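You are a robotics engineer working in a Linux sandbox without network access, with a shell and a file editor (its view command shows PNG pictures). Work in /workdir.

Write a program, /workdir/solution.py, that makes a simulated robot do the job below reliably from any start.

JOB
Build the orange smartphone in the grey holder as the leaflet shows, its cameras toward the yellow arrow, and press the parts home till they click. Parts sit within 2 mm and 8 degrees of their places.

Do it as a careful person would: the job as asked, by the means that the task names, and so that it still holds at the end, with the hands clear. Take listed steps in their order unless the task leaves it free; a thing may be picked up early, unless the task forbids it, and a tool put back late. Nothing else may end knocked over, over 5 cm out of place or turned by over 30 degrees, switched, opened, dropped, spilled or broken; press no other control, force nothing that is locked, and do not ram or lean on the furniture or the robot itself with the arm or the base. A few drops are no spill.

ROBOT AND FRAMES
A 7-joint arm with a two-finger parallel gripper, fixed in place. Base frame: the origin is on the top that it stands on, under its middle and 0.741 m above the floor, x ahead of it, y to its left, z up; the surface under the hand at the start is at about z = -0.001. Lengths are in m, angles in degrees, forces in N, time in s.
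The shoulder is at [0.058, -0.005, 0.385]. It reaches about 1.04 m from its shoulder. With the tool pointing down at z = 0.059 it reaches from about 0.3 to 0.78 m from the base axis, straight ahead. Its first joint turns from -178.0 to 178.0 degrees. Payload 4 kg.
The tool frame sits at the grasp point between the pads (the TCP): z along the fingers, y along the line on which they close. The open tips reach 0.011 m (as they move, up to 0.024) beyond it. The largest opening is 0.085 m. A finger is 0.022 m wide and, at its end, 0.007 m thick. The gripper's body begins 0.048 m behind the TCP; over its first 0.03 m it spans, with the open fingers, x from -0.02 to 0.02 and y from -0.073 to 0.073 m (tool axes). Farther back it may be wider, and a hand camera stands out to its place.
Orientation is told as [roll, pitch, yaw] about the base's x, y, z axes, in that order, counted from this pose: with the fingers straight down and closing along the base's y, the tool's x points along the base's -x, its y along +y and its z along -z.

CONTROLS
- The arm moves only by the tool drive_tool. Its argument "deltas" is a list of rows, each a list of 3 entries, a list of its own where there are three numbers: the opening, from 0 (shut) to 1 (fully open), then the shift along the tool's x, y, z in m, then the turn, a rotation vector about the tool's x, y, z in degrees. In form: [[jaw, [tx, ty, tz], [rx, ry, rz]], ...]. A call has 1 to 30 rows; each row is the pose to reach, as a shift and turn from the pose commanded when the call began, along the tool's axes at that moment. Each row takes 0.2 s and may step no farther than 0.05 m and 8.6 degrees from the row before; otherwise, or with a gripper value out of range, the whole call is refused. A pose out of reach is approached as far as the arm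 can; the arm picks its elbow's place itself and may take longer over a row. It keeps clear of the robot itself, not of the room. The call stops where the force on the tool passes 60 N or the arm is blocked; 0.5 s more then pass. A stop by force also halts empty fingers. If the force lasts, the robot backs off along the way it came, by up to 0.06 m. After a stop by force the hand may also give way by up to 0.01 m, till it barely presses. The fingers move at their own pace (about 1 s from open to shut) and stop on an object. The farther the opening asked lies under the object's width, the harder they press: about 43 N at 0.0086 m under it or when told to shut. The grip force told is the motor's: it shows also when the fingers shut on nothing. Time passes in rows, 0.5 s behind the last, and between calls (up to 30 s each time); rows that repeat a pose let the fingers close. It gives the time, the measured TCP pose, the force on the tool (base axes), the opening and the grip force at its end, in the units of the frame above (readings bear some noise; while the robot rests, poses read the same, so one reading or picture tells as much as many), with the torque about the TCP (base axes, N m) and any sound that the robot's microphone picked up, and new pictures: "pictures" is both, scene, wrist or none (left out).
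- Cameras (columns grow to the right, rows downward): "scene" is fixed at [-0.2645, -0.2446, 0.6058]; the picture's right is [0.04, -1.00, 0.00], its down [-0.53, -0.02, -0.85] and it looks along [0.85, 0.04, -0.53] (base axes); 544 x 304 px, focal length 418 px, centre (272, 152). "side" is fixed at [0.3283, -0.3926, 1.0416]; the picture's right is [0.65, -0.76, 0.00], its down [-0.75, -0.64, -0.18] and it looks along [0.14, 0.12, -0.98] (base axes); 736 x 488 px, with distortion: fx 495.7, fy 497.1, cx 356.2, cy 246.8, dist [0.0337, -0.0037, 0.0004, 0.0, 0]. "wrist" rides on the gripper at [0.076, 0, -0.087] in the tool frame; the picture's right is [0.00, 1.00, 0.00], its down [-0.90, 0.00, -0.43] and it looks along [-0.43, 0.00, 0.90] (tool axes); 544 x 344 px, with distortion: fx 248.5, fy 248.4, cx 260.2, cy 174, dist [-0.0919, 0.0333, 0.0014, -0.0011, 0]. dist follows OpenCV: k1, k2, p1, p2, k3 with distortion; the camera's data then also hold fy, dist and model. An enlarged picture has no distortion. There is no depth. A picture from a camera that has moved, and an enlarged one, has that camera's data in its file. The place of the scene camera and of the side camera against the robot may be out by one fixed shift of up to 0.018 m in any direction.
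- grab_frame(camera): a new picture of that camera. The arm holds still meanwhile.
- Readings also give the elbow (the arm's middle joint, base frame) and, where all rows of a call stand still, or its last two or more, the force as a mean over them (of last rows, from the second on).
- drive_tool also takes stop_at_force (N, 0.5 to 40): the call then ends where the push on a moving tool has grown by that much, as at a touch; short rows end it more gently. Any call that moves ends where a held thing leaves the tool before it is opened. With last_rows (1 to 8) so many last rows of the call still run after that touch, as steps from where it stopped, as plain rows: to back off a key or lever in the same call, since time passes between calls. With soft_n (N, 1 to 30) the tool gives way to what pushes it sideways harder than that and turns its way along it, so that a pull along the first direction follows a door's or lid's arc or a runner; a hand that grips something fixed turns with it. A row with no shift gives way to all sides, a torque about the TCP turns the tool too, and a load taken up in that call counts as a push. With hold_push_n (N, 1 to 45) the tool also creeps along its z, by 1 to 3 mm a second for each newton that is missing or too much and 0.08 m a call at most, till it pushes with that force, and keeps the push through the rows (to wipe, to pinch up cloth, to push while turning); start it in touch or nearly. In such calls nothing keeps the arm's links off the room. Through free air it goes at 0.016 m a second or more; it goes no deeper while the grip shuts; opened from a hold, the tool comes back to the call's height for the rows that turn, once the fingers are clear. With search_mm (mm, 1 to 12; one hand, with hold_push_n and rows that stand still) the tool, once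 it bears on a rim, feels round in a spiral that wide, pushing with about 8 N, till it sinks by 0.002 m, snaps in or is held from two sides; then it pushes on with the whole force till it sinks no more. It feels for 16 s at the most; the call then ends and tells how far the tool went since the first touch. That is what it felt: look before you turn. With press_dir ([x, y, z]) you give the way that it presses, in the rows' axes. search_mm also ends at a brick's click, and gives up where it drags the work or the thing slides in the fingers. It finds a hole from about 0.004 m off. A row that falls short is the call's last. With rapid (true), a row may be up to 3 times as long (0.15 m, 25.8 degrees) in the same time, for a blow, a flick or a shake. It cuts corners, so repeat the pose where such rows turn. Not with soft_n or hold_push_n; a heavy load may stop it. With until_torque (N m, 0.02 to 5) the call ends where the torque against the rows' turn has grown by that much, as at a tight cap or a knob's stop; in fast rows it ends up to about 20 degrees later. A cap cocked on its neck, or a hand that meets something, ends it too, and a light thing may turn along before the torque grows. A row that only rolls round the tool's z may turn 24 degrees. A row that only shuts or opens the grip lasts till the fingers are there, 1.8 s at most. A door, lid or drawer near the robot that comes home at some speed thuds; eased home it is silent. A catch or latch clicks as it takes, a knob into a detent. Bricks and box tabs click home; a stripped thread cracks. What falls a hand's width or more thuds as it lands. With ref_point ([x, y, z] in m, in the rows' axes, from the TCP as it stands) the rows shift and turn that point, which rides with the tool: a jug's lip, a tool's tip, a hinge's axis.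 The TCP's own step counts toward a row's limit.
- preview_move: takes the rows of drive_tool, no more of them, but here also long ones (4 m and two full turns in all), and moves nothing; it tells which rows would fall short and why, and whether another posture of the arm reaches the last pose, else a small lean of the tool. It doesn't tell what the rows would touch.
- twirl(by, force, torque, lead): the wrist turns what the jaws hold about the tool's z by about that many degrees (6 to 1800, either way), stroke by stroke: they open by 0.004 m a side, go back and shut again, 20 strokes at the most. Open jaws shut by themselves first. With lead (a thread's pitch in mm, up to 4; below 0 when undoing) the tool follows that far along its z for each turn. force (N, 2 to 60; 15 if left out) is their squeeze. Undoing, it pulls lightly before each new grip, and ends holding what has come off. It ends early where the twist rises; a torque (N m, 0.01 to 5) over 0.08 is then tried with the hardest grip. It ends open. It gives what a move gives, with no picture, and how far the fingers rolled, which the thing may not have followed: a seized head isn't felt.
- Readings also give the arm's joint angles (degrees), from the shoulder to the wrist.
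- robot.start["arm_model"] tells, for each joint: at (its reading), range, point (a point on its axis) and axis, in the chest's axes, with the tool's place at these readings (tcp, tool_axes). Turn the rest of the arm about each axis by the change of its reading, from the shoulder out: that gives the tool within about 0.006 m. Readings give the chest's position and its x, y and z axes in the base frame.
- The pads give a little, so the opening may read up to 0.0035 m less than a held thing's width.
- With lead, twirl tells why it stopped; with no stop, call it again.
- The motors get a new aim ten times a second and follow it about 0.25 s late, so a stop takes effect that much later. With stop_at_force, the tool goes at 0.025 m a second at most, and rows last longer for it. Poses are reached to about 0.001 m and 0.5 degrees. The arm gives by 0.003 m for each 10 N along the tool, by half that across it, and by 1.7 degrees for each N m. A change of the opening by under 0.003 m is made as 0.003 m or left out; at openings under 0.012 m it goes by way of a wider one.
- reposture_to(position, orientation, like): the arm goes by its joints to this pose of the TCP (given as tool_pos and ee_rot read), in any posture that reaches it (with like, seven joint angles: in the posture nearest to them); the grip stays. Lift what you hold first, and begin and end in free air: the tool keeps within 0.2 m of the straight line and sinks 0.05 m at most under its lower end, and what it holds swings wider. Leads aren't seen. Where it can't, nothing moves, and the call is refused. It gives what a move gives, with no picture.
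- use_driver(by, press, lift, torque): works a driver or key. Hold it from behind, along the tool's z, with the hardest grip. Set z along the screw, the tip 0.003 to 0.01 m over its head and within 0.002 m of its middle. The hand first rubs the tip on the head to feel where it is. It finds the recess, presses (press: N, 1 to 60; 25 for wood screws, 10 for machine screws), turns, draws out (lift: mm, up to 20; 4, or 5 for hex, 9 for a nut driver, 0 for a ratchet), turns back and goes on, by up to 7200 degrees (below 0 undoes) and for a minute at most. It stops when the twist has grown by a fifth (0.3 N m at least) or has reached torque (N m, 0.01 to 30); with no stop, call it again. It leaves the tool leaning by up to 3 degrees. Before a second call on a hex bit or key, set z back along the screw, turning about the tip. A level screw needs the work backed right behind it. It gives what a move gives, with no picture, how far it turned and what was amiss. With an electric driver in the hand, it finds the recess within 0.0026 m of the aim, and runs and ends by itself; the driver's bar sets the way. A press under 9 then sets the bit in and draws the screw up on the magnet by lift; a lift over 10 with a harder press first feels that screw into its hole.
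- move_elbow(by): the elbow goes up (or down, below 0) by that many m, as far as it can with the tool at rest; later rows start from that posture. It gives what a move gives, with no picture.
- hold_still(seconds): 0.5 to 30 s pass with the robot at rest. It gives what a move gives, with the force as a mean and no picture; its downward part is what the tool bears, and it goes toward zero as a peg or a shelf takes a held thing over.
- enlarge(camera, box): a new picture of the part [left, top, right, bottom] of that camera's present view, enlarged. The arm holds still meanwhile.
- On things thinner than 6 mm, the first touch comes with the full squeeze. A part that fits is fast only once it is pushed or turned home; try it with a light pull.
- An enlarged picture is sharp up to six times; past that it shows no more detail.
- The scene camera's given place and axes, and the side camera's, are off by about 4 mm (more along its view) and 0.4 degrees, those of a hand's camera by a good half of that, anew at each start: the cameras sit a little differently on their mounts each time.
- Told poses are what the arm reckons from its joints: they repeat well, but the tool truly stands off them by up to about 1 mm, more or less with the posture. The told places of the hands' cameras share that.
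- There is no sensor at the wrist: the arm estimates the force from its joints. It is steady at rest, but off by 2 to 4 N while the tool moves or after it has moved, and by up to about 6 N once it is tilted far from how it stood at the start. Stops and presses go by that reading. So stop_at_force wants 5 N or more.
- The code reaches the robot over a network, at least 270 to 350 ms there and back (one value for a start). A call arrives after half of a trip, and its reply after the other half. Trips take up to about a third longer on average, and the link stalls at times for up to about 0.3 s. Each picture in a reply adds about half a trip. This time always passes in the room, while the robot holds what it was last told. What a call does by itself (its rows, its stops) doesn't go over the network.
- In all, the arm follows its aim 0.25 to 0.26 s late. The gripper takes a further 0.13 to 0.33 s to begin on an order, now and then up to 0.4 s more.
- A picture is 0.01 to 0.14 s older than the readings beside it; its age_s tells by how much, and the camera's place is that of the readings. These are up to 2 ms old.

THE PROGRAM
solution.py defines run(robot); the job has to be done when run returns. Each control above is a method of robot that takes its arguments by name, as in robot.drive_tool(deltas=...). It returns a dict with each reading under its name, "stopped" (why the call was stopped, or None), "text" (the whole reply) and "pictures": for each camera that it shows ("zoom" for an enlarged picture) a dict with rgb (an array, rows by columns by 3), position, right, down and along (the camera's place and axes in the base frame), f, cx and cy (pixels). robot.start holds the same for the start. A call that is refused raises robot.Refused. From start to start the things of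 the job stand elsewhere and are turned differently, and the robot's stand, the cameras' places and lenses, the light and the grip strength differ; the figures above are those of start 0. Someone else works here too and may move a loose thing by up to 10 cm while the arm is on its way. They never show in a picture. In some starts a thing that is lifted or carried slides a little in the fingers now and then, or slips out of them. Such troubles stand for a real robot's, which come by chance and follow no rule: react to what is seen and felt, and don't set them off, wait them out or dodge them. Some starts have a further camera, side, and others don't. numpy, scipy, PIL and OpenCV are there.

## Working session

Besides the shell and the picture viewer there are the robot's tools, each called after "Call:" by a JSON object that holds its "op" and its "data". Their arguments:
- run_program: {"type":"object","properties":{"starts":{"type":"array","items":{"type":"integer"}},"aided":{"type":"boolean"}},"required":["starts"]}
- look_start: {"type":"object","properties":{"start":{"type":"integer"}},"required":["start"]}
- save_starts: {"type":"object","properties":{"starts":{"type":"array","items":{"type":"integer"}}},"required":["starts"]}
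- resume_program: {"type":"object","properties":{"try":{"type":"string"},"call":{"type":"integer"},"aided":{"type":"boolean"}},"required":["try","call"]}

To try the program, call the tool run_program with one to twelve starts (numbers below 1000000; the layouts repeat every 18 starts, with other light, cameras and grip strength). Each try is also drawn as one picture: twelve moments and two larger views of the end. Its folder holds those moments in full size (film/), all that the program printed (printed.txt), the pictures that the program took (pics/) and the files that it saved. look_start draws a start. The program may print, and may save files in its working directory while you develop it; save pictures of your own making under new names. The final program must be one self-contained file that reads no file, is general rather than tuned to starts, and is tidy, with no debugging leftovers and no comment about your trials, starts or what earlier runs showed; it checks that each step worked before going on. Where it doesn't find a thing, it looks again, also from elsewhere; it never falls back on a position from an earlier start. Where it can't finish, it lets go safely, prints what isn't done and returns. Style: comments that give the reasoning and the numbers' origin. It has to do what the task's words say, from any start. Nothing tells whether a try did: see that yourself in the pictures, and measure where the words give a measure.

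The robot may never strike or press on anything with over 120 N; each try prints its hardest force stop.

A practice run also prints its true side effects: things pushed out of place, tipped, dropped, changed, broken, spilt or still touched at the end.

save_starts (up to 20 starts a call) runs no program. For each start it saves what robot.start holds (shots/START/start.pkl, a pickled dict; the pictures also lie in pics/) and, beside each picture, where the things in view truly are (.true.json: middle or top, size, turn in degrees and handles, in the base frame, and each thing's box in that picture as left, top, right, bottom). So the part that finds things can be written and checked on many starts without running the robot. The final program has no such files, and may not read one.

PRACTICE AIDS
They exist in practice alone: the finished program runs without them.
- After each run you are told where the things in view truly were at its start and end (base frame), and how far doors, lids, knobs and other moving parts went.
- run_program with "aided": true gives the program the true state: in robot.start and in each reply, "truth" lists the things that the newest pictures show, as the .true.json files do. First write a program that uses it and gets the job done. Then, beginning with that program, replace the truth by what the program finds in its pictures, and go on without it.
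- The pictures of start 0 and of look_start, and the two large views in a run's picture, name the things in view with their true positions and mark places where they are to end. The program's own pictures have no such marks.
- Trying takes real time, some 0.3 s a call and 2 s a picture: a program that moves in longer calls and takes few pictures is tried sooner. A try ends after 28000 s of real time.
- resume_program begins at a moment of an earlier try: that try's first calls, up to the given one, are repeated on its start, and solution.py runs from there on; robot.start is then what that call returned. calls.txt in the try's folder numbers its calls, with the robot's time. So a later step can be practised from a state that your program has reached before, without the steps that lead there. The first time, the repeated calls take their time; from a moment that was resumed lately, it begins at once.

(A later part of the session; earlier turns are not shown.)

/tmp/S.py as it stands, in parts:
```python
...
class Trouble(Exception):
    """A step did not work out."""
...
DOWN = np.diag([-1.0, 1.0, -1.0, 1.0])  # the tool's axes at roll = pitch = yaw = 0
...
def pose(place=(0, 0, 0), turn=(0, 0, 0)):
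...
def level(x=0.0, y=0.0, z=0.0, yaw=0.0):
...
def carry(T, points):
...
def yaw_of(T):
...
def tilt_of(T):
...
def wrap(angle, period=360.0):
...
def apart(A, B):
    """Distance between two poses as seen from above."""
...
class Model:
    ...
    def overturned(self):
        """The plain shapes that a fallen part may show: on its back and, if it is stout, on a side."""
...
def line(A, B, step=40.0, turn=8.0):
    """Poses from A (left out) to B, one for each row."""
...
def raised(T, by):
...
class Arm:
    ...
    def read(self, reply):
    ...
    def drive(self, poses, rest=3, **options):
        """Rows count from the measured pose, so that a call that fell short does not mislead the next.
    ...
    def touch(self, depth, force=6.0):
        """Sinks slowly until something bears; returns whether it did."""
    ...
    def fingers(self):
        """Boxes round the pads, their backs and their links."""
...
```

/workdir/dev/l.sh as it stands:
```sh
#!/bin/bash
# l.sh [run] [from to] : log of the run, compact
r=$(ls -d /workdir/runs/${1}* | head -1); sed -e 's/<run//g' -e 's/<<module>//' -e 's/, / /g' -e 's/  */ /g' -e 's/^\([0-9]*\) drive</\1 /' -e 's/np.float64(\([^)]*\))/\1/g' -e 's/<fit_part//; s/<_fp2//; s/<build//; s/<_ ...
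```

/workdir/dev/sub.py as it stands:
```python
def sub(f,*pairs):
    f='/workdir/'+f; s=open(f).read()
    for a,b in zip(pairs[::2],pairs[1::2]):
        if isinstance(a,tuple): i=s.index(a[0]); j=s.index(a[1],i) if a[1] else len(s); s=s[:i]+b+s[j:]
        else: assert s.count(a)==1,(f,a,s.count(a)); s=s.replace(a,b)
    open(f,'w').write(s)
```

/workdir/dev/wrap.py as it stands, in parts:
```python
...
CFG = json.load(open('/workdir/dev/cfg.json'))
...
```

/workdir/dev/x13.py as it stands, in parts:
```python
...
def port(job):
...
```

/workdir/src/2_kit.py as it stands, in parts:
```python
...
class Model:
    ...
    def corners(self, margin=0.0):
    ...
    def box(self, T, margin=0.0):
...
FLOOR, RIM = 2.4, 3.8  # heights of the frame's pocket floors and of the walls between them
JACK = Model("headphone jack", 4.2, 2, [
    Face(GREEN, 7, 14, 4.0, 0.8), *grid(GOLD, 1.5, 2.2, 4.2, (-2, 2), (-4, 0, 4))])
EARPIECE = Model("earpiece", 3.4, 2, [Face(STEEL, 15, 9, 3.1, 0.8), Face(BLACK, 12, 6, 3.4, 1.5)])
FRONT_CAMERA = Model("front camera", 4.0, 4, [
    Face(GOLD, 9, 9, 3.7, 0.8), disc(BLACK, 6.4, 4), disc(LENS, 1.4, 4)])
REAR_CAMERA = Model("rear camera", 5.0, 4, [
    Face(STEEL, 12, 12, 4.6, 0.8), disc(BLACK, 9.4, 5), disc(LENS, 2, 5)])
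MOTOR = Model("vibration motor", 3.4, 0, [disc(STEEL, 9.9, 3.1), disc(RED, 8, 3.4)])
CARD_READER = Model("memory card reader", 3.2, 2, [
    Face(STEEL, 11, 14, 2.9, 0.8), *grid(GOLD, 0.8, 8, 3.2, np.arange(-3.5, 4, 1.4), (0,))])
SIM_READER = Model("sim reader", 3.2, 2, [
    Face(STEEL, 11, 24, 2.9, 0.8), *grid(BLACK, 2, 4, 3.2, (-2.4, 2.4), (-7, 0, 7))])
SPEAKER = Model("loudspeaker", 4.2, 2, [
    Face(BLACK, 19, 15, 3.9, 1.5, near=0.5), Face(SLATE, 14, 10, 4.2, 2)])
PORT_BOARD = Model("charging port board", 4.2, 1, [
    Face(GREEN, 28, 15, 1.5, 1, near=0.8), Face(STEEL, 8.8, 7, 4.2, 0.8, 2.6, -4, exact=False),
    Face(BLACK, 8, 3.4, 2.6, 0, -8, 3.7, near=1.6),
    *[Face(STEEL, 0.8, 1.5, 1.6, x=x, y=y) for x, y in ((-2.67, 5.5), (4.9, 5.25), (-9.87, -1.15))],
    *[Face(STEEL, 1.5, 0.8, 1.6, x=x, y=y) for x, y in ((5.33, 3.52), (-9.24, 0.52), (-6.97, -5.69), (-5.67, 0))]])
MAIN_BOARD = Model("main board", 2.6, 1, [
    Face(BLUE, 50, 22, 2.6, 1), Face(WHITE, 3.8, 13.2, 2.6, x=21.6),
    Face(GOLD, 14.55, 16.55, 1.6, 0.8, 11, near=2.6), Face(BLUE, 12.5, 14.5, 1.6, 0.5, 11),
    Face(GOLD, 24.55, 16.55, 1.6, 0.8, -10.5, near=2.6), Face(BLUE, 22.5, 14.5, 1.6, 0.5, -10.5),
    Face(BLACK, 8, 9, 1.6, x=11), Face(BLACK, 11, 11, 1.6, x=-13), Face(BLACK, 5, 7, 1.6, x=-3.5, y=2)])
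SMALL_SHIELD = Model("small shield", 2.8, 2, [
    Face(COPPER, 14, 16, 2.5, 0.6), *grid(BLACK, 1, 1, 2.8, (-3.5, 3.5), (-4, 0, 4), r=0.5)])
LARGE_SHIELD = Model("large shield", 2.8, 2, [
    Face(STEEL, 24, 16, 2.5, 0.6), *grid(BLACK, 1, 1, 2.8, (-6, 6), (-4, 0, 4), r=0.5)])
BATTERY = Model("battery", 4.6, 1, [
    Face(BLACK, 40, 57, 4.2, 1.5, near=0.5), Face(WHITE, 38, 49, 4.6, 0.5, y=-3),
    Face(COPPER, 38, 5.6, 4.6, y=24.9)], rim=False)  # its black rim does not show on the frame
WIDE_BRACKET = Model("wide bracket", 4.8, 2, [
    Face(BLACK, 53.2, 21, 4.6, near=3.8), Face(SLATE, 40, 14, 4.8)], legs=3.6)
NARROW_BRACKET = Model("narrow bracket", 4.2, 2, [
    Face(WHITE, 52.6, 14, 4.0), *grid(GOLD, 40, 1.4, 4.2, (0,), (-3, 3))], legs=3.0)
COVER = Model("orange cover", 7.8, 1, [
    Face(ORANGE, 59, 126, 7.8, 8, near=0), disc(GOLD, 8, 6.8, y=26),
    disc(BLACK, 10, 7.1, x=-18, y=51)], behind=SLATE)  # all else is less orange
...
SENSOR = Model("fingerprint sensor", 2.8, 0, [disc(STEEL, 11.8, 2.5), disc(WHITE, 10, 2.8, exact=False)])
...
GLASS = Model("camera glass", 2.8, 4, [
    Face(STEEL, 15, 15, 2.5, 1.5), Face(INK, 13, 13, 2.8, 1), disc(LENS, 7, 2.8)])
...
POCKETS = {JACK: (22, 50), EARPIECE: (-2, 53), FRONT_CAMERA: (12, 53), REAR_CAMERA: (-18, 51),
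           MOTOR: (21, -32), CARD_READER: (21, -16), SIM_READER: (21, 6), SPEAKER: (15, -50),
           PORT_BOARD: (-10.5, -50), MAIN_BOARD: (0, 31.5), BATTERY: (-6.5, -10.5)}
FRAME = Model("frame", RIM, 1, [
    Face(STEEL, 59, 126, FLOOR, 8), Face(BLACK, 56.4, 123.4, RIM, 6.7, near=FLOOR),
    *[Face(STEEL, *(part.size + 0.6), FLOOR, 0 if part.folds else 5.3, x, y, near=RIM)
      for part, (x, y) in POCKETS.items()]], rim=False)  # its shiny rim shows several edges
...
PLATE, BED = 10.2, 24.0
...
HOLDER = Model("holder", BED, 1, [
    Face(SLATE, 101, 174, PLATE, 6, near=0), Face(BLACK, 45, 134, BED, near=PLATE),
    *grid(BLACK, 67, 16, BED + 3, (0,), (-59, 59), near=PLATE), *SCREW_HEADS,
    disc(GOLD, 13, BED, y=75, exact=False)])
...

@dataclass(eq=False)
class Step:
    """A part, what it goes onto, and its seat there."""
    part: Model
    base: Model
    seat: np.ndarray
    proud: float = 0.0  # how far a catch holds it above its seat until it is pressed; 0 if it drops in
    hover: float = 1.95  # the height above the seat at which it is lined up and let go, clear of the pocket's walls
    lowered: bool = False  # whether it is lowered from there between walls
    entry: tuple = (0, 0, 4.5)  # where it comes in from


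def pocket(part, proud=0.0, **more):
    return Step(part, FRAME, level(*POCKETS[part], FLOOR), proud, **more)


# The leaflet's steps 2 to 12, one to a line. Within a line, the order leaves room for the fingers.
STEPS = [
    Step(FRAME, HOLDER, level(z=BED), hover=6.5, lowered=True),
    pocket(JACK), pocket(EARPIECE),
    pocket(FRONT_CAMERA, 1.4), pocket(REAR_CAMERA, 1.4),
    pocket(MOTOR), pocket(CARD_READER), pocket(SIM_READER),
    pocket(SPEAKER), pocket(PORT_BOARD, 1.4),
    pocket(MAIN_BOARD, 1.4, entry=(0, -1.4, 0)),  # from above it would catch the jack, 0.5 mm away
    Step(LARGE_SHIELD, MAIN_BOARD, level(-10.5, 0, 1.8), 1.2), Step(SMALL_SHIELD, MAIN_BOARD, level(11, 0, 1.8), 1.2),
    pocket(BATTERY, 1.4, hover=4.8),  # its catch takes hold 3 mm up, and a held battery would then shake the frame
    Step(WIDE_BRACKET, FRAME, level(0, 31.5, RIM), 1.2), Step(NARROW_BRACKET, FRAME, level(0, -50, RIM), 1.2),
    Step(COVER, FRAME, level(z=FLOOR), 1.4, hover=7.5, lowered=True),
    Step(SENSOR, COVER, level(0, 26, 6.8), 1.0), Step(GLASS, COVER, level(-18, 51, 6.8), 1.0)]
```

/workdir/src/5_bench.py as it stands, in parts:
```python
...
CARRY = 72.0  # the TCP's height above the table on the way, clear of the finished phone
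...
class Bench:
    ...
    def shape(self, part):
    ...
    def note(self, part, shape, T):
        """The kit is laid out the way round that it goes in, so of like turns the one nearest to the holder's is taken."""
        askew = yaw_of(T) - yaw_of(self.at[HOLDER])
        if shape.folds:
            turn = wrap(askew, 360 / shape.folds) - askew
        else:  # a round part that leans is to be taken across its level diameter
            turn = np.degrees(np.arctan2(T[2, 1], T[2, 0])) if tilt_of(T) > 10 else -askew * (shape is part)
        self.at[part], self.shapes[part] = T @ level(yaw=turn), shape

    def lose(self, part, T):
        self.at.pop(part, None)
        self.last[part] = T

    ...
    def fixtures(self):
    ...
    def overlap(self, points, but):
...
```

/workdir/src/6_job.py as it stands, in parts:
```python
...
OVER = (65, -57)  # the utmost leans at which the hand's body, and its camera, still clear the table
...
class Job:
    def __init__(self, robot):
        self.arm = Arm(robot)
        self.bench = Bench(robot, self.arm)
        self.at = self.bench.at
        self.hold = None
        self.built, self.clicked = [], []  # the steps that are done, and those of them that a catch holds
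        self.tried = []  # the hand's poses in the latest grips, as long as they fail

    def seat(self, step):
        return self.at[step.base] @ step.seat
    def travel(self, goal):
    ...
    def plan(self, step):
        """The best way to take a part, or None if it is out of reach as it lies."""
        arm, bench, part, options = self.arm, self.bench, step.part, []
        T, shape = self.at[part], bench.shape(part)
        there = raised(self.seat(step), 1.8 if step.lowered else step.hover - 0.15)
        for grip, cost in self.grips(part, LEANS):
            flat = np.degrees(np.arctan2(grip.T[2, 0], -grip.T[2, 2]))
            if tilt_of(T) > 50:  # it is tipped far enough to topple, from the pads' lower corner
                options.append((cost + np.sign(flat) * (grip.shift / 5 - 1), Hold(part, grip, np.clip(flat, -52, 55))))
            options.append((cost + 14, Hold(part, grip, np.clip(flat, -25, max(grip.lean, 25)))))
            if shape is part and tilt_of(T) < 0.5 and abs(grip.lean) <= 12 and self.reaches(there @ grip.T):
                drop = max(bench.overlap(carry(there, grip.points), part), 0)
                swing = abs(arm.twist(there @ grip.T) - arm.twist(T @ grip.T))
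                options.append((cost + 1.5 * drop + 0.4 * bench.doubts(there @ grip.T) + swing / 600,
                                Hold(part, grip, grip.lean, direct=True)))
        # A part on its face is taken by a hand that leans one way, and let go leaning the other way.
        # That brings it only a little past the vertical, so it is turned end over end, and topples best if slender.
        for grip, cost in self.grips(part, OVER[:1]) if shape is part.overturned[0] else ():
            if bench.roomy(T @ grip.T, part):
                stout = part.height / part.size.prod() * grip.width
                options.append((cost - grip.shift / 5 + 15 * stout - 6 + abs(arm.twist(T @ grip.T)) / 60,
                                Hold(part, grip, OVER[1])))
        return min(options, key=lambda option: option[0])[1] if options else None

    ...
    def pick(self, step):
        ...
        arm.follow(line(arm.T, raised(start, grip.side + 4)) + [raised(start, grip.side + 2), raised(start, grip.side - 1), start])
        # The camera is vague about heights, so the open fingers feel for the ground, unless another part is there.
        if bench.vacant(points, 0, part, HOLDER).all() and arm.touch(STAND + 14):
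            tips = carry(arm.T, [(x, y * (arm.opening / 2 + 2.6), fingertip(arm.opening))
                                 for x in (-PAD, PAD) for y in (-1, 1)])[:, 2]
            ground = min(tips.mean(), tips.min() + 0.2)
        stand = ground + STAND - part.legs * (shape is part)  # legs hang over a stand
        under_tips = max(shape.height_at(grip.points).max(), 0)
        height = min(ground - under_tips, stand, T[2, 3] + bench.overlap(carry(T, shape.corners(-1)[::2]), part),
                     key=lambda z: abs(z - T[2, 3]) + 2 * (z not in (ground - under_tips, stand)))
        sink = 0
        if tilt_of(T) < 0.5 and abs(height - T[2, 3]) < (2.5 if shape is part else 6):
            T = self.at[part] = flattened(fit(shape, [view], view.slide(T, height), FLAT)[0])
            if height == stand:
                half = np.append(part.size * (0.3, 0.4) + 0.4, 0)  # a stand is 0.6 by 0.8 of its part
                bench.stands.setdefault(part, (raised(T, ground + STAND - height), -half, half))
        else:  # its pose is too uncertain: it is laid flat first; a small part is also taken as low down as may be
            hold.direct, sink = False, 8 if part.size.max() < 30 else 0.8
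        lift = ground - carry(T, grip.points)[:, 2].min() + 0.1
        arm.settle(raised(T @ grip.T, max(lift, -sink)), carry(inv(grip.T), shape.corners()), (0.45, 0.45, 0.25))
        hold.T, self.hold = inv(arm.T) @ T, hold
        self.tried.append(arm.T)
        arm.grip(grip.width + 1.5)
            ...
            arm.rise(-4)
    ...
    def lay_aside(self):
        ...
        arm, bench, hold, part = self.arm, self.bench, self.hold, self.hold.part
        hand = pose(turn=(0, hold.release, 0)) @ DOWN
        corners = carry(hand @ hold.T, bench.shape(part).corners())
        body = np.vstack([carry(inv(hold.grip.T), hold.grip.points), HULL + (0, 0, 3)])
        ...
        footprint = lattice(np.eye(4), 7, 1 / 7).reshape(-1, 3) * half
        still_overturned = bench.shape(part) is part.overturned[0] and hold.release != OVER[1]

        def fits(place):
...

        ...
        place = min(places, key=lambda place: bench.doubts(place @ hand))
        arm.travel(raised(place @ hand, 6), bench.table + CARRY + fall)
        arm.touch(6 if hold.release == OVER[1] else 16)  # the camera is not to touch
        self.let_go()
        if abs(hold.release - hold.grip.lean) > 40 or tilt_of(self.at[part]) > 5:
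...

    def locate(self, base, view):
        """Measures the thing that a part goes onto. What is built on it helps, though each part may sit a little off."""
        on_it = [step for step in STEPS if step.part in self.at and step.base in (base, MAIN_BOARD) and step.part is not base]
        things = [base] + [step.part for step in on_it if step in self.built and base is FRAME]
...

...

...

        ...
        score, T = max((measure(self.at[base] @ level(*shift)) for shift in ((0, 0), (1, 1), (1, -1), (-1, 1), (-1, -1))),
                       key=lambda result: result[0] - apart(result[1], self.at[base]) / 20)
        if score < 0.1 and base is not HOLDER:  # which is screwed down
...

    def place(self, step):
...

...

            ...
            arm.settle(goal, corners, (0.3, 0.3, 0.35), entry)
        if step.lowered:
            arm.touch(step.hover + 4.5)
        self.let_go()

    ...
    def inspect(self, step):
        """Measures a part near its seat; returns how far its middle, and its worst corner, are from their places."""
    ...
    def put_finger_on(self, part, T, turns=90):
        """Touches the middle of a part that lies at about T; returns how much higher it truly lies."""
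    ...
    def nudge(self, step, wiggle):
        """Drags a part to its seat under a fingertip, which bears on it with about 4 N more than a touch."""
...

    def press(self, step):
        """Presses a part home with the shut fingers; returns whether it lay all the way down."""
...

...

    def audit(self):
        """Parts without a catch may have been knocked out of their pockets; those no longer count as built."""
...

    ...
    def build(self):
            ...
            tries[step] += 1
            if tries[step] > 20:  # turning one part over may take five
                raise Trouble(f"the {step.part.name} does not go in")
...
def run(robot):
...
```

```bash
cd /workdir && python3 - <<'E'
exec(open('dev/sub.py').read())
sub('src/2_kit.py',
("@dataclass(eq=False)\nclass Step:",None),
'''@dataclass(eq=False)
class Step:
    """A part, what it goes onto, and its seat there."""
    part: Model
    base: Model
    seat: np.ndarray
    proud: float = 0.0  # how far a catch holds it above its seat until it is pressed; 0 if it drops in
    walls: float = 1.6  # how high above the seat something is in its way
    entry: tuple = (0, 0, 4.5)  # where it comes in from

    @property
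    def release(self):
        """A catch takes hold of its part some 2 mm up. Were the part still in the fingers, the frame would shake."""
        return 3.6 * bool(self.proud)

    @property
    def hover(self):
        """The height above the seat at which the part is lined up."""
        return max(self.walls + 0.35, self.release)


def pocket(part, proud=0.0, **more):
    return Step(part, FRAME, level(*POCKETS[part], FLOOR), proud, **more)


# The leaflet's steps 2 to 12, one to a line. Within a line, the order leaves room for the fingers.
STEPS = [
    Step(FRAME, HOLDER, level(z=BED), walls=6),
    pocket(JACK), pocket(EARPIECE),
    pocket(FRONT_CAMERA, 1.4), pocket(REAR_CAMERA, 1.4),
    pocket(MOTOR), pocket(CARD_READER), pocket(SIM_READER),
    pocket(SPEAKER), pocket(PORT_BOARD, 1.4),
    pocket(MAIN_BOARD, 1.4, entry=(0, -1.4, 0)),  # from above it would catch the jack, 0.5 mm away
    Step(LARGE_SHIELD, MAIN_BOARD, level(-10.5, 0, 1.8), 1.2), Step(SMALL_SHIELD, MAIN_BOARD, level(11, 0, 1.8), 1.2),
    pocket(BATTERY, 1.4, walls=4.2),
    Step(WIDE_BRACKET, FRAME, level(0, 31.5, RIM), 1.4), Step(NARROW_BRACKET, FRAME, level(0, -50, RIM), 1.4),
    Step(COVER, FRAME, level(z=FLOOR), 1.4, walls=7),
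    Step(SENSOR, COVER, level(0, 26, 6.8), 1.2), Step(GLASS, COVER, level(-18, 51, 6.8), 1.2)]


''')
sub('src/5_bench.py',
("        askew = yaw_of(T) - yaw_of(self.at[HOLDER])","        self.at[part], self.shapes[part] = T @"),
'''        if shape.folds:
            askew = yaw_of(T) - yaw_of(self.at[HOLDER])
            turn = wrap(askew, 360 / shape.folds) - askew
        elif tilt_of(T) > 10:  # a round part that leans is to be taken across its level diameter
            turn = np.degrees(np.arctan2(T[2, 1], T[2, 0]))
        else:  # and a level one square to the stands near it, or the fingers might take its own stand along
            nearest = min((box[0] for box in self.fixtures()), key=lambda P: apart(P, T))
            turn = (yaw_of(nearest) - yaw_of(T)) * (shape is part)
''')
sub('src/6_job.py',
"there = raised(self.seat(step), 1.8 if step.lowered else step.hover - 0.15)","there = raised(self.seat(step), max(step.release - 0.15, 1.8))",
"""        height = min(ground - under_tips, stand, T[2, 3] + bench.overlap(carry(T, shape.corners(-1)[::2]), part),
                     key=lambda z: abs(z - T[2, 3]) + 2 * (z not in (ground - under_tips, stand)))
        sink = 0
        if tilt_of(T) < 0.5 and abs(height - T[2, 3]) < (2.5 if shape is part else 6):
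""","""        small, sink = part.size.max() < 30, 0
        # The heights that it may lie at, each with a bias: a small part that has never been moved is on its stand.
        heights = [(ground - under_tips, 0), (stand, -4 * (small and part not in bench.stands)),
                   (T[2, 3] + bench.overlap(carry(T, shape.corners(-1)[::2]), part), 2)]
        height, _ = min(heights, key=lambda h: abs(h[0] - T[2, 3]) + h[1])
        if tilt_of(T) < 0.5 and abs(height - T[2, 3]) < (2.5 if shape is part and not small else 6):
""",
"hold.direct, sink = False, 8 if part.size.max() < 30 else 0.8","hold.direct, sink = False, 8 if small else 0.8",
"""        arm.travel(raised(place @ hand, 6), bench.table + CARRY + fall)
        arm.touch(6 if hold.release == OVER[1] else 16)  # the camera is not to touch
""","""        arm.travel(raised(place @ hand, 14), bench.table + CARRY + fall)
        arm.touch(14 if hold.release == OVER[1] else 24)  # the camera is not to touch
""",
"""        on_it = [step for step in STEPS if step.part in self.at""","""        base = FRAME if base is MAIN_BOARD else base  # too little of the board shows beside a shield
        on_it = [step for step in STEPS if step.part in self.at""",
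"key=lambda result: result[0] - apart(result[1], self.at[base]) / 20)","key=lambda result: result[0] * 0.8 ** apart(result[1], self.at[base]))",
"""        if step.lowered:
            arm.touch(step.hover + 4.5)
""","""        if step.hover > step.release + 2:
            arm.touch(step.hover - step.release)
""",
("    def press(self, step):","    def audit(self):"),
'''    def press(self, step, clicks):
        """Presses a part with the shut fingers; returns whether it is home. `clicks` were heard before its own."""
        arm, part, seat = self.arm, step.part, self.seat(step)
        proud = self.put_finger_on(part, raised(seat, 1.4)) + 1.4
        start, sent, clicked = arm.T, np.zeros(3), False
        if part is FRAME and abs(proud) < 1:
            self.at[FRAME][2, 3] = seat[2, 3] + proud
        # A catch needs up to 45 N, and clicks half way in, so one more step follows. A loose part is only made sure of.
        while not clicked and arm.force[2] < (52 if step.proud else 12) and sent[2] > -38:
            clicked = arm.clicks > clicks
            # The joints give so that the tips drift sideways as they press; each step takes that back.
            move = np.append(start[:2, 3] - arm.T[:2, 3] + arm.force[:2] / 8, -3 if arm.force[2] < 40 else -2)
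            arm.drive([pose(move) @ arm.T], rest=1)
            sent += move
        relieved = pose(-sent) @ arm.T
        arm.drive(line(arm.T, relieved, 8) + [raised(relieved, 8)])
        return arm.clicks > clicks or proud < 0.6

    def seat_part(self, step):
        """Gets a part that lies at its seat home."""
        arm, clicks, play, misses = self.arm, self.arm.clicks, 1.0 * (step.part is FRAME), []
        while True:
            middle, corner = self.inspect(step)
            if (arm.clicks > clicks or middle < 0.8 + play and corner < 1.0 + play) and self.press(step, clicks):
                break
            if len(misses) > 3 or len(misses) > 1 and middle > max(1.5, 0.8 * misses[-2]):
                raise Trouble(f"the {step.part.name} does not go home as it lies")
            self.nudge(step, wiggle=bool(misses) or middle < 0.8)
            misses.append(middle)
        self.built.append(step)
        if arm.clicks > clicks:
            self.clicked.append(step)
            self.at[step.part] = self.seat(step)

''')
E
grep -n "lowered\|\.mouth" src/*.py dev/x13.py dev/wrap.py; tail -c 200 src/2_kit.py | cat -A | tail -4; head -3 src/3_vision.py; cat dev/x13.py; dev/w.sh 039 4 0.75 0:732 0:748 0:756 0:761 0:776 3:612 3:627 3:644 3:658 6:918 12:1038 12:1065
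```

```text
    Step(COVER, FRAME, level(z=FLOOR), 1.4, walls=7),$
    Step(SENSOR, COVER, level(0, 26, 6.8), 1.2), Step(GLASS, COVER, level(-18, 51, 6.8), 1.2)]$
$
$
# -------------------------------------------------------------------- vision



def run(robot):
    import os
    n = int(os.getcwd().split('start')[-1])
    job = Job(robot); arm, bench = job.arm, job.bench
    job.prepare()
    if n in (13, 7): return port(job)
    group = CFG['groups'][str(n)]
    fake = [None]; ex = bench.examine
    def examine(part):
        v = ex(part)
        if fake[0] is part and bench.shape(part) is part: bench.note(part, part.overturned[0], job.at[part])
        return v
    bench.examine = examine
    for step in [x for x in STEPS[::-1] if any(g in x.part.name for g in group)]:
        part, seq = step.part, []
        dbg('RES ======', part.name, 'call', _N[0])
        phase = 0
        for k in range(9):
            if os.path.exists('/workdir/STOP'): return
            try:
                if job.hold or arm.stopped: job.recover()
                fake[0] = part if phase == 1 else None
                if phase == 2:
                    job.approach(step)
                    if bench.shape(part) is part and tilt_of(job.at[part]) < 5: seq.append('UP'); break
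                job.pick(step); h = job.hold
                seq.append(f'{_N[0]}:{"ubss"[([part] + part.overturned).index(bench.shape(part))]}{h.grip.lean}>{h.release:.0f}')
                job.lay_aside()
                if phase == 0: phase = 1
                elif h.release == OVER[1]: phase = 2
            except Trouble as t:
                seq.append(f'{_N[0]}!' + str(t)[4:34]); dbg('>>>', t)
        dbg('TEST', part.name, *seq)
    print('\n' * 30)

def port(job):
    arm, bench = job.arm, job.bench
    pts = carry(job.at[HOLDER], [(x, y, 0) for x in range(-300, 401, 15) for y in range(-300, 141, 15)])
    def free(lean):
        for p in sorted(pts[bench.bare(pts)], key=lambda p: abs(norm(p[:2]) - 480)):
            for tw in range(-125, 126, 25):
                P = arm.upright(*p, tw) @ DOWN; H = P @ Grip(0, np.eye(4), 0, lean, 0).T
                if job.reaches(H) and bench.roomy(H, None) and bench.bare(carry(P, [(x, y, 0) for x in range(-160, 31, 10) for y in (-30, 0, 30)]) if lean < 0 else carry(P, [(x, y, 0) for x in range(-40, 41, 10) for y in (-40, 0, 40)])).all(): return P
    try:
        P = free(-48); arm.jaw = 0
        for lean in (-48, -52, -56, -60, -66):
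            job.arm.travel(raised(P @ Grip(0, np.eye(4), 0, lean, 0).T, 45), 90); arm.touch(60)
            dbg('TEST cam', lean, round(carry(arm.T, [(x, 0, fingertip(0)) for x in (-11, 11)])[:, 2].min() - bench.table, 1)); arm.rise(45)
    except Exception as t: dbg('TEST', t)
    step = [x for x in STEPS if x.part is PORT_BOARD][0]; part = step.part; seq = []
    for k in range(22):
        if os.path.exists('/workdir/STOP'): return
        try:
            job.pick(step); h = job.hold
            seq.append(f'{_N[0]}:{"ubss"[([part] + part.overturned).index(bench.shape(part))]}{h.grip.width:.0f}L{h.grip.lean}>{h.release:.0f}')
            if h.direct: job.check_hold(arm.look(carry(arm.T @ h.T, part.corners(24))))
            if h.direct and k > 4:
                P = free(65); arm.travel(raised(P @ Grip(0, np.eye(4), 0, 65, 0).T, 40), 90)
                arm.move(raised(arm.T, 25) @ pose(turn=(0, 35, 0))); bench.lose(part, arm.T @ h.T); job.hold = None; arm.grip(30); arm.move(arm.T @ pose(turn=(0, -35, 0)))
            else: job.lay_aside()
        except Trouble as t:
            seq.append(f'{_N[0]}!' + str(t)[4:34]); dbg('>>>', t)
            with contextlib.suppress(Trouble): job.recover()
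        dbg('SEQ', seq[-1])
    dbg('TEST', *seq)
    print('\n' * 30)
```

View /tmp/m.png

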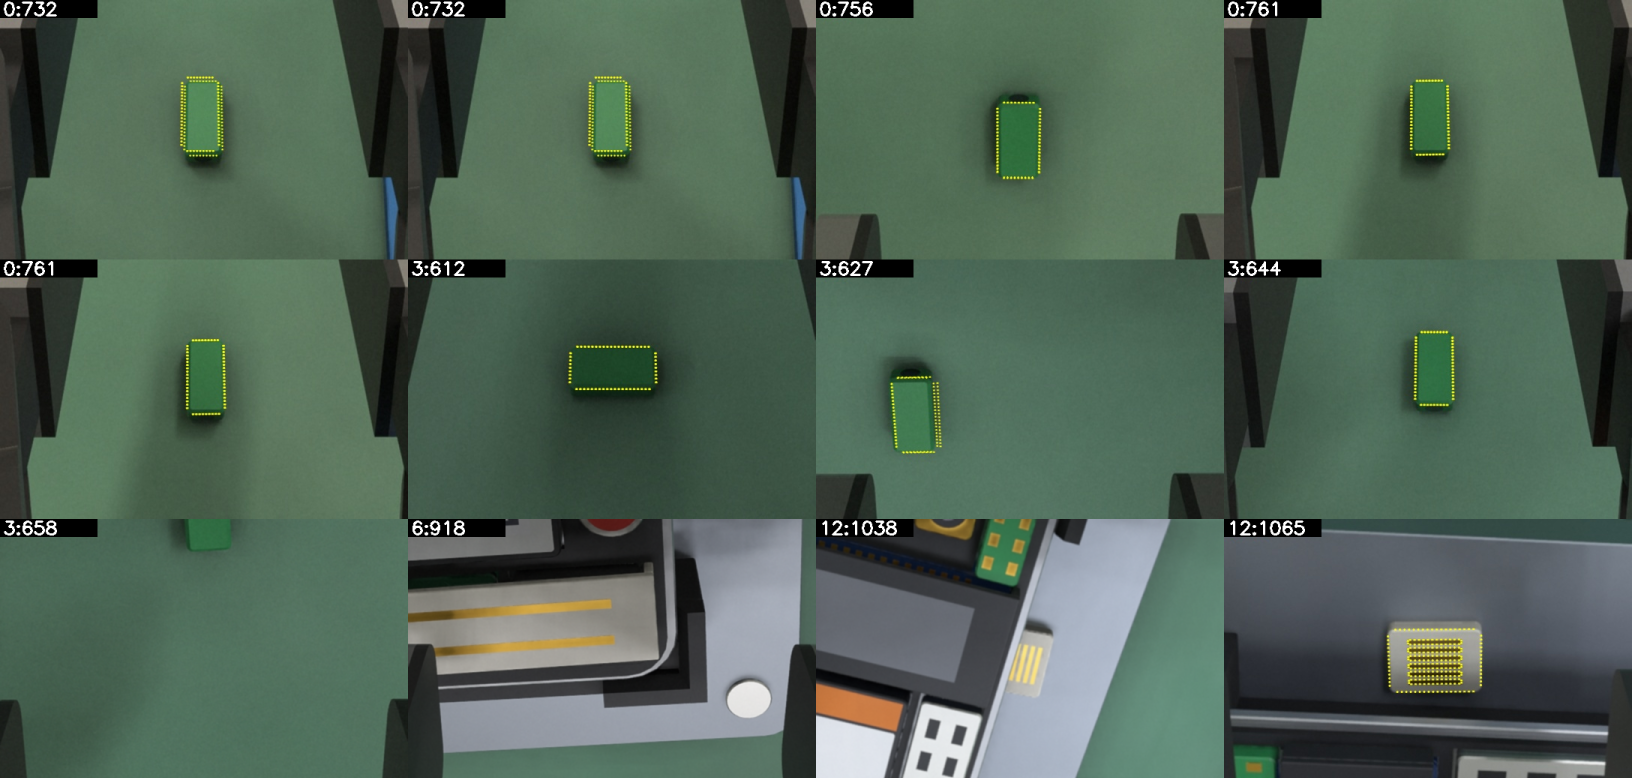

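```bash
cd /workdir && dev/l.sh 039_start3 644 659 | grep -v '# [sf]' | cut -c1-170; dev/l.sh 039_start0 738 756 | grep -v '# [sf]' | cut -c1-170; grep -h TEST runs/03[0-3]*/log.txt | cut -c1-200
```

```text
644 look<examine<g<approach<pick {box: [208 226 311 291]}
 # readings 644 [(0.8 1 [321.93 -336.16 -7.13 -166.83 0.57]) (0.77 1 [321.69 -336.2 -5.61 -166.81 18.65])]
 # RES examine 644 1 [322.07 -336.68 -8.74 -166.8 0.0]
 # RES plan headphone jack 1 [322.07 -336.68 -8.74 -166.8 0.0] (w 7.0 yaw -90 shift 0.0 lean 65 foot 0 turn tip-57 doubts 0)
645 follow<pick 8 t 1405.9 [318.6 -322.9 16.1] [0.3 65.0 103.4] F [1.1 -0.5 1.3] o 12.0 0.0 {stops so far: 1 the hardest at 60 N}
646 touch<pick 22 {stop_at_force: 6.0} t 1408.5 [318.2 -323.2 11.7] [0.2 65.0 103.3] F [1.0 1.6 1.3] o 12.0 0.2 row 9y {stops so far: 1 the hardest at 60 N}
647 jog<settle<pick 8 t 1410.9 [319.1 -322.8 12.1] [0.3 65.0 103.3] F [0.5 0.9 1.2] o 12.0 0.1 {stops so far: 1 the hardest at 60 N}
648 grip<pick 1 t 1412.4 [319.0 -322.8 12.1] [0.3 65.0 103.3] F [0.4 0.8 1.2] o 8.0 0.0 {stops so far: 1 the hardest at 60 N}
649 grip<pick 1 t 1414.0 [319.0 -322.8 12.1] [0.3 65.0 103.3] F [0.5 0.9 1.1] o 6.8 43.6 {stops so far: 1 the hardest at 60 N}
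650 pick<attempt 10 t 1416.8 [319.1 -322.9 63.1] [0.3 65.0 103.3] F [0.8 -0.8 -1.4] o 6.8 43.9 {stops so far: 1 the hardest at 60 N}
651 follow<travel<lay_aside 28 t 1439.7 [345.0 -316.7 71.4] [0.0 -33.6 84.0] F [0.1 1.2 -0.1] o 6.8 43.7 [-76 66 -28 82 6 64 -42] {stops so far: 1 the hardest at 60 N}
652 follow<travel<lay_aside 7 t 1441.9 [344.4 -317.2 70.5] [0.0 -57.1 84.1] F [1.8 1.4 -0.8] o 6.8 43.7 [-78 83 -30 56 0 93 -37] {stops so far: 1 the hardest at 60 N}
653 follow<move<travel<lay_aside 5 t 1443.7 [345.8 -316.6 26.6] [0.0 -57.0 84.1] F [1.0 1.2 0.7] o 6.8 43.7 [-77 88 -29 53 1 92 -35] {stops so far: 1 the hardest at 60 N}
654 touch<lay_aside 7 {stop_at_force: 6.0} t 1445.9 [345.8 -316.5 20.5] [0.0 -57.0 84.1] F [0.5 1.0 -0.6] o 6.8 43.8 {stops so far: 1 the hardest at 60 N}
655 grip<let_go<lay_aside 1 t 1447.3 [345.8 -316.5 20.5] [0.0 -57.0 84.1] F [0.4 1.1 -0.7] o 10.8 0.0 {stops so far: 1 the hardest at 60 N}
656 let_go<lay_aside 6 t 1449.3 [344.0 -332.9 31.7] [0.0 -57.1 84.1] F [0.9 0.9 -0.7] o 10.8 0.1 {stops so far: 1 the hardest at 60 N}
 # RES ====== headphone jack call 656 real 1634
 # RES plan headphone jack 0 [346.89 -297.5 -8.23 -96.04 0.0] (w 14 yaw 180 shift -9.2 lean 0 foot 0 turn 0 doubts 1)
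657 follow<travel<travel<approach 17 t 1453.8 [346.0 -307.2 63.8] [0.0 0.1 83.8] F [-1.1 -0.7 -0.2] o 44.0 0.1 [-53 48 -9 112 18 21 -66] {stops so far: 1 the hardest at 6
658 look<examine<g<approach<pick {box: [214 153 305 210]}
 # readings 658 []
>>> the headphone jack is not where it was
659 follow<move<recover<attempt 4 t 1461.8 [345.6 -306.8 75.5] [0.0 0.1 83.8] F [0.5 0.0 -0.2] o 44.0 0.1 {stops so far: 1 the hardest at 60 N}
 # RES ====== headphone jack call 659 real 1647
>>> ies)
 ^^^^^^^^^^^^^^^^^^^^^^^^^
SystemExit: tries

 # Traceback (most recent call last):
 File "solution.py" line 1775 in run
 try: _run(_Robot(robot))
 ~~~~^^^^^^^^^^^^^^^
 File "solution.py" line 1767 in _run
 _run0(robot)
 ~~~~~^^^^^^^
 File "solution.py" line 1652 in run
 stage()
 ~~~~~^^
 File "solution.py" line 1637 in build
 self.attempt(self.fit_part step)
 ~~~~~~~~~~~~^^^^^^^^^^^^^^^^^^^^^
 File "solution.py" line 1620 in attempt
 action(*arguments)
 ~~~~~~^^^^^^^^^^^^
 File "solution.py" line 1743 in _fp2
 if step.part is FRAME or not CFG.get(skip): raise SystemExit(tries)
 ^^^^^^^^^^^^^^^^^^^^^^^^^
SystemExit: tries

>>> calls 659 real 1647 cpu 235
738 grip<pick 1 t 1527.2 [561.9 -75.2 19.8] [-1.0 64.9 69.3] F [0.0 4.9 -1.1] o 8.2 0.1 
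739 grip<pick 1 t 1528.7 [561.8 -75.2 19.8] [-1.0 64.9 69.3] F [-0.2 4.9 -1.2] o 6.8 42.6 
740 pick<attempt 10 t 1531.6 [561.8 -75.2 71.7] [-1.0 64.9 69.3] F [-0.6 3.1 -1.1] o 6.8 42.3 
741 follow<travel<lay_aside 28 t 1559.0 [602.7 -53.3 78.3] [0.3 -33.5 50.9] F [-0.4 -1.2 -0.5] o 6.8 42.2 [-41 60 -27 100 -31 19 -73] 
742 follow<travel<lay_aside 7 t 1561.3 [603.3 -53.7 79.0] [0.2 -57.0 50.8] F [-0.1 -1.5 -0.1] o 6.8 42.4 [-64 81 -48 99 -29 19 -53] 
743 follow<move<travel<lay_aside 5 t 1563.2 [602.5 -52.7 34.3] [-0.5 -57.3 51.3] F [0.8 -1.5 0.2] o 6.8 42.7 [-64 87 -47 96 -28 18 -49] 
744 touch<lay_aside 7 {stop_at_force: 6.0} t 1565.4 [602.8 -53.1 28.3] [-0.5 -57.3 51.3] F [0.7 -1.3 -0.1] o 6.8 42.7 
745 grip<let_go<lay_aside 1 t 1566.9 [602.7 -53.0 28.4] [-0.5 -57.3 51.3] F [0.8 -1.0 -0.2] o 10.9 0.2 
746 let_go<lay_aside 6 t 1569.0 [592.3 -65.7 39.6] [-0.5 -57.3 51.3] F [-1.7 1.0 -0.9] o 10.9 0.2 
 # RES ====== headphone jack call 746 real 1638
 # RES plan headphone jack 0 [614.84 -39.1 -0.23 -129.02 0.0] (w 7 yaw -90 shift -5.5 lean 0 foot 0 turn 0 doubts 0)
747 follow<travel<travel<approach 28 t 1575.8 [616.9 -43.9 71.2] [0.3 0.3 134.5] F [0.0 0.6 -0.7] o 36.7 0.1 [-7 57 -5 82 7 42 -46] 
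748 follow<travel<travel<approach 4 t 1577.4 [619.5 -43.3 72.6] [-0.4 -0.4 141.1] F [-0.3 1.4 -2.1] o 36.7 0.1 [-10 57 -8 81 10 42 -41] 
749 look<examine<g<approach<pick {box: [215 150 308 208]}
 # readings 749 []
>>> the headphone jack is not where it was
750 follow<move<recover<attempt 4 t 1585.6 [618.8 -43.0 83.9] [-0.4 -0.4 141.1] F [0.5 -0.3 -1.0] o 36.7 0.0 
 # RES ====== headphone jack call 750 real 1658
751 follow<travel<oversee<tiles 17 t 1589.8 [615.3 -38.2 309.8] [-0.2 0.2 86.0] F [0.1 0.0 -0.7] o 0.0 34.2 [-2 38 3 71 -2 72 -89] 
752 look<oversee<tiles<search {box: [0 0 544 344]}
753 look<tiles<search {box: [172 48 351 161]}
754 look<search {box: [233 66 324 124]}
 # readings 754 [(0.78 1 [585.6 -57.86 -3.03 49.85 12.8]) (0.73 1 [586.13 -59.23 4.09 49.53 15.32])]
 # RES search 754 [585.74 -58.19 -0.74 -130.15 0.0] cpu 193
 # RES plan headphone jack 0 [585.74 -58.19 -0.74 -130.15 0.0] (w 7 yaw -90 shift -5.5 lean 0 foot 0 turn 0 doubts 0)
755 follow<travel<travel<approach 12 t 1601.6 [588.8 -61.6 72.3] [0.0 -0.1 139.7] F [-0.4 0.5 -1.2] o 36.7 0.1 [-12 55 -9 88 12 38 -43] 
756 look<examine<g<approach<pick {box: [214 148 307 206]}
 # readings 756 [(0.78 1 [586.95 -58.65 1.21 -130.72 0.25]) (0.63 1 [591.71 -62.24 11.52 -130.61 2.45])]
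 # RES examine 756 1 [586.27 -58.08 -0.74 -130.72 0.0]
 # RES plan headphone jack 1 [586.27 -58.08 -0.74 -130.72 0.0] (w 7.0 yaw -90 shift 0.0 lean 65 foot 0 turn tip-57 doubts 0)
   # TEST camera glass ok ok ok ok ok ok ok ok ok
   # TEST fingerprint sensor 309!0,9fingers missed the f 333!0,9fingers missed the f 345!0,3fingers missed the f 360!4,9fingers missed the f 374!4,3arm stopped in row 1 385!0,9fingers missed the f 397
   # TEST small shield ok ok ok ok ok ok ok ok ok
   # TEST large shield ok ok ok ok ok ok ok ok ok
   # TEST main board ok ok ok ok ok ok ok ok ok
   # TEST charging port board ok ok 934!0,3arm stopped in row 1 ok ok 974!0,9arm stopped in row 1 982!0,3arm stopped in row 1 ok 1009!4,3arm stopped in row 7
   # TEST sim reader ok ok ok ok ok ok ok ok ok
   # TEST memory card reader 1158!0,9memory card reader i 1205!0,9memory card reader i 1363!0,3hand met something ok ok ok ok ok ok
   # TEST vibration motor ok 1486!0,9fingers missed the v 1495!0,3fingers missed the v 1505!4,9fingers missed the v 1518!4,3fingers missed the v 1528!0,9fingers missed the v ok ok ok
   # TEST earpiece ok ok ok ok ok ok ok ok ok
   # TEST frame ok 1739!0,9arm stopped in row 1 ok ok ok ok ok ok ok
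   # TEST camera glass 106:u0>0 126:b0>0 128!arm stopped in row 3: the held 142:b0>0 162:b65>-48 178:b0>0 200:b65>-48 UP
   # TEST narrow bracket 217:u0>0 234:b0>2 235!arm stopped in row 1: the held 242!narrow bracket is not where it 256:b0>0 272:b65>-48 290:b65>-48 307:b0>0 322:b65>-48 337:b0>0 353:b65>-48 378:b65>-48 
   # TEST small shield 412:u0>0 426:b0>0 438:b0>0 450:b0>0 462:b0>0 474:b0>0 487:b0>0 500:b0>0 514:b0>0 528:b0>0 543:b0>0 558:b0>0
   # TEST charging port board 571:u0>0 583!fingers missed the charging po 593!fingers missed the charging po 603!fingers missed the charging po 614!arm stopped in row 1: the forc 627!arm stopped in ro
   # TEST memory card reader 689!memory card reader is not wher 732!e is no way to take the memory 752!e is no way to take the memory 772!e is no way to take the memory 795!e is no way to take the mem
   # TEST front camera 956:u0>0 974:b65>-48 982!front camera is not where it w UP
   # TEST frame 996:u0>0 1010:b0>0 1027:b65>-48 1034!frame is not where it was UP
   # TEST fingerprint sensor 108!fingers missed the fingerprint 131!fingers missed the fingerprint 147!fingers missed the fingerprint 165!fingers missed the fingerprint 177!fingers missed the fingerpr
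   # TEST wide bracket 311:u-12>-12 330:b65>-48 345!fingers missed the wide bracke 358!fingers missed the wide bracke 371!fingers missed the wide bracke 382!fingers missed the wide bracke 393!fingers 
   # TEST large shield 629!e is no way to take the large  809!e is no way to take the large  969!e is no way to take the large  1122!arm stopped in row 5: the arm  1314!e is no way to take the large  
   # TEST loudspeaker 1595:u25>25 1607:b0>0 1624:b65>-48 1643:b65>-48 UP
   # TEST vibration motor 1660:u0>0 1675:b0>0 1693:b0>0 1710:b0>0 1726:b0>0 1743:b0>0 1757:b0>0 1771:b0>0 1785:b0>0 1801:b0>0 1816:b0>0 1830:b0>0
   # TEST earpiece 1843:u0>0 1855:b0>0 1869:b65>-48 UP
   # TEST camera glass ok ok ok 147!4,9arm stopped in row 1 170!4,3camera glass does no ok ok ok ok
   # TEST fingerprint sensor ok ok 270!0,3arm stopped in row 1 ok 302!4,3arm stopped in row 2 ok ok ok ok
   # TEST small shield ok ok ok ok ok ok ok ok ok
   # TEST large shield ok ok ok ok ok ok ok ok ok
   # TEST main board ok ok ok ok 711!4,3arm stopped in row 6 ok 752!0,3arm stopped in row 1 ok ok
   # TEST charging port board 798!0,9arm stopped in row 1 820!0,9hand met something 839!0,3charging port board  856!4,9charging port board  869!4,3fingers missed the c 881!0,9charging port board  896!
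   # TEST sim reader ok ok ok ok ok ok ok ok ok
   # TEST memory card reader ok ok ok ok ok ok ok ok ok
   # TEST vibration motor ok ok ok ok ok ok ok ok ok
   # TEST earpiece ok ok ok ok ok ok ok ok ok
   # TEST frame ok ok ok ok ok ok ok ok ok
   # TEST orange cover 149:u0>0 162:b0>0 176:b65>-48 183!orange cover is not where it w 208!e is no way to take the orange 228!e is no way to take the orange 251!e is no way to take the orange 286!e i
   # TEST battery 435:u-20>-20 448:b0>0 449!arm stopped in row 13: the hel 463:b-4>-7 480:b65>-48 497:b65>-48 UP
   # TEST main board 515:u0>0 531:b0>0 543!arm stopped in row 1: the held 556:b0>0 570:b0>0 583:b0>0 605:b0>0 623!fingers missed the main board 634:b0>0 653:b0>0 668:b0>0 682:b0>0
   # TEST sim reader 695:u0>0 717:b65>-48 UP
   # TEST rear camera 736:u0>0 749:b0>0 764:b65>-48 UP
   # TEST headphone jack 783:u0>0 796:b0>0 813:b65>-48 842!e is no way to take the headph 867:u0>25 UP
   # TEST narrow bracket 167:u0>0 182:b0>0 198:b65>-48 223:b65>-48 248:b65>-48 265:b0>0 284:b65>-48 300:b0>0 319:b65>-48
   # TEST small shield 334:u0>0 354:b65>-48 373:b0>0 395:b65>-48 UP
   # TEST memory card reader 414:u0>0 426:b0>0 445:b65>-48 UP
   # TEST fingerprint sensor 168:u0>0 183:b0>0 184!arm stopped in row 11: the hel 198!fingers missed the fingerprint 214!fingers missed the fingerprint 228!fingers missed the fingerprint 240!fingers m
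   # TEST wide bracket 296:u-12>-12 317:b65>-48 339:b65>-48 358:b65>-48 379:b65>-48 404:b65>-48 427:b65>-48 446:b65>-48 466:b65>-48
   # TEST vibration motor 481:u0>0 498:b0>0 512:b0>0 529:b0>0 543:b0>0 557:b0>0 578:b0>0 593:b0>0 607:b0>0
   # TEST cam -48 -0.5
   # TEST cam -52 -0.4
   # TEST cam -56 2.0
   # TEST the arm does not get to its aim
   # TEST 111!arm stopped in row 1: the forc 125:u28L-4>-4 137!fingers missed the charging po 148!fingers missed the charging po 158!fingers missed the charging po 171!fingers missed the charging po 1
   # TEST orange cover 134:u0>0 147:b0>0 162:b65>-48 164!arm stopped in row 7: the arm  171!orange cover is not where it w 186:b65>-48 193!orange cover is not where it w 218!orange cover is not where 
   # TEST main board 369:u0>0 390:b65>-48 391!arm stopped in row 7: the held 435:b65>-48 458:b65>-48 459!arm stopped in row 6: the held UP
   # TEST headphone jack 494:u0>0 507:b0>0 521:b65>-48 UP
```

```bash
cd /workdir && python3 - <<'E'
exec(open('dev/sub.py').read())
sub('src/6_job.py',
"""        hand = pose(turn=(0, hold.release, 0)) @ DOWN
        corners""","""        turning = hold.release == OVER[1]
        hand = pose(turn=(0, next(self.tosses) if turning and part.size.max() < 30 else hold.release, 0)) @ DOWN
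        corners""",
"is part.overturned[0] and hold.release != OVER[1]","is part.overturned[0] and not turning",
"arm.touch(14 if hold.release == OVER[1] else 24)","arm.touch(14 if turning else 24)",
"""as long as they fail
""","""as long as they fail
        self.tosses = itertools.cycle((-48, -53, -43, -57))  # a small part that is turned over drops and may bounce back
""",
"if tries[step] > 20:  # turning one part over may take five","if tries[step] > 30:  # each go at turning a part over may take three")
sub('dev/x13.py',"\ndef run(robot):\n","\n_whole = run\ndef run(robot):\n","    job = Job(robot); arm","    if str(n) not in CFG.get('groups', {}): return _whole(robot)\n    job = Job(robot); arm",
"    if n in (13, 7): return port(job)\n    group = CFG['groups'][str(n)]\n","    group = CFG['groups'][str(n)]\n    if group == 'port': return port(job)\n")
E
echo '{"tries":10,"real":2700,"calls":1500,"groups":{"19":["bracket","motor","sensor"]}}' > dev/cfg.json && dev/build.sh dev dev/x13.py && (cd dev; python3 a.py | tail -2)
```

```text
1883 solution.py
20 3.1 90 180 90 180 90 180 90 90 -90 180 90 -90 180 -90a -90 
10 1.5 90 90 90 0 90 90 90 90 90 0 90 90 0 90 90 
```

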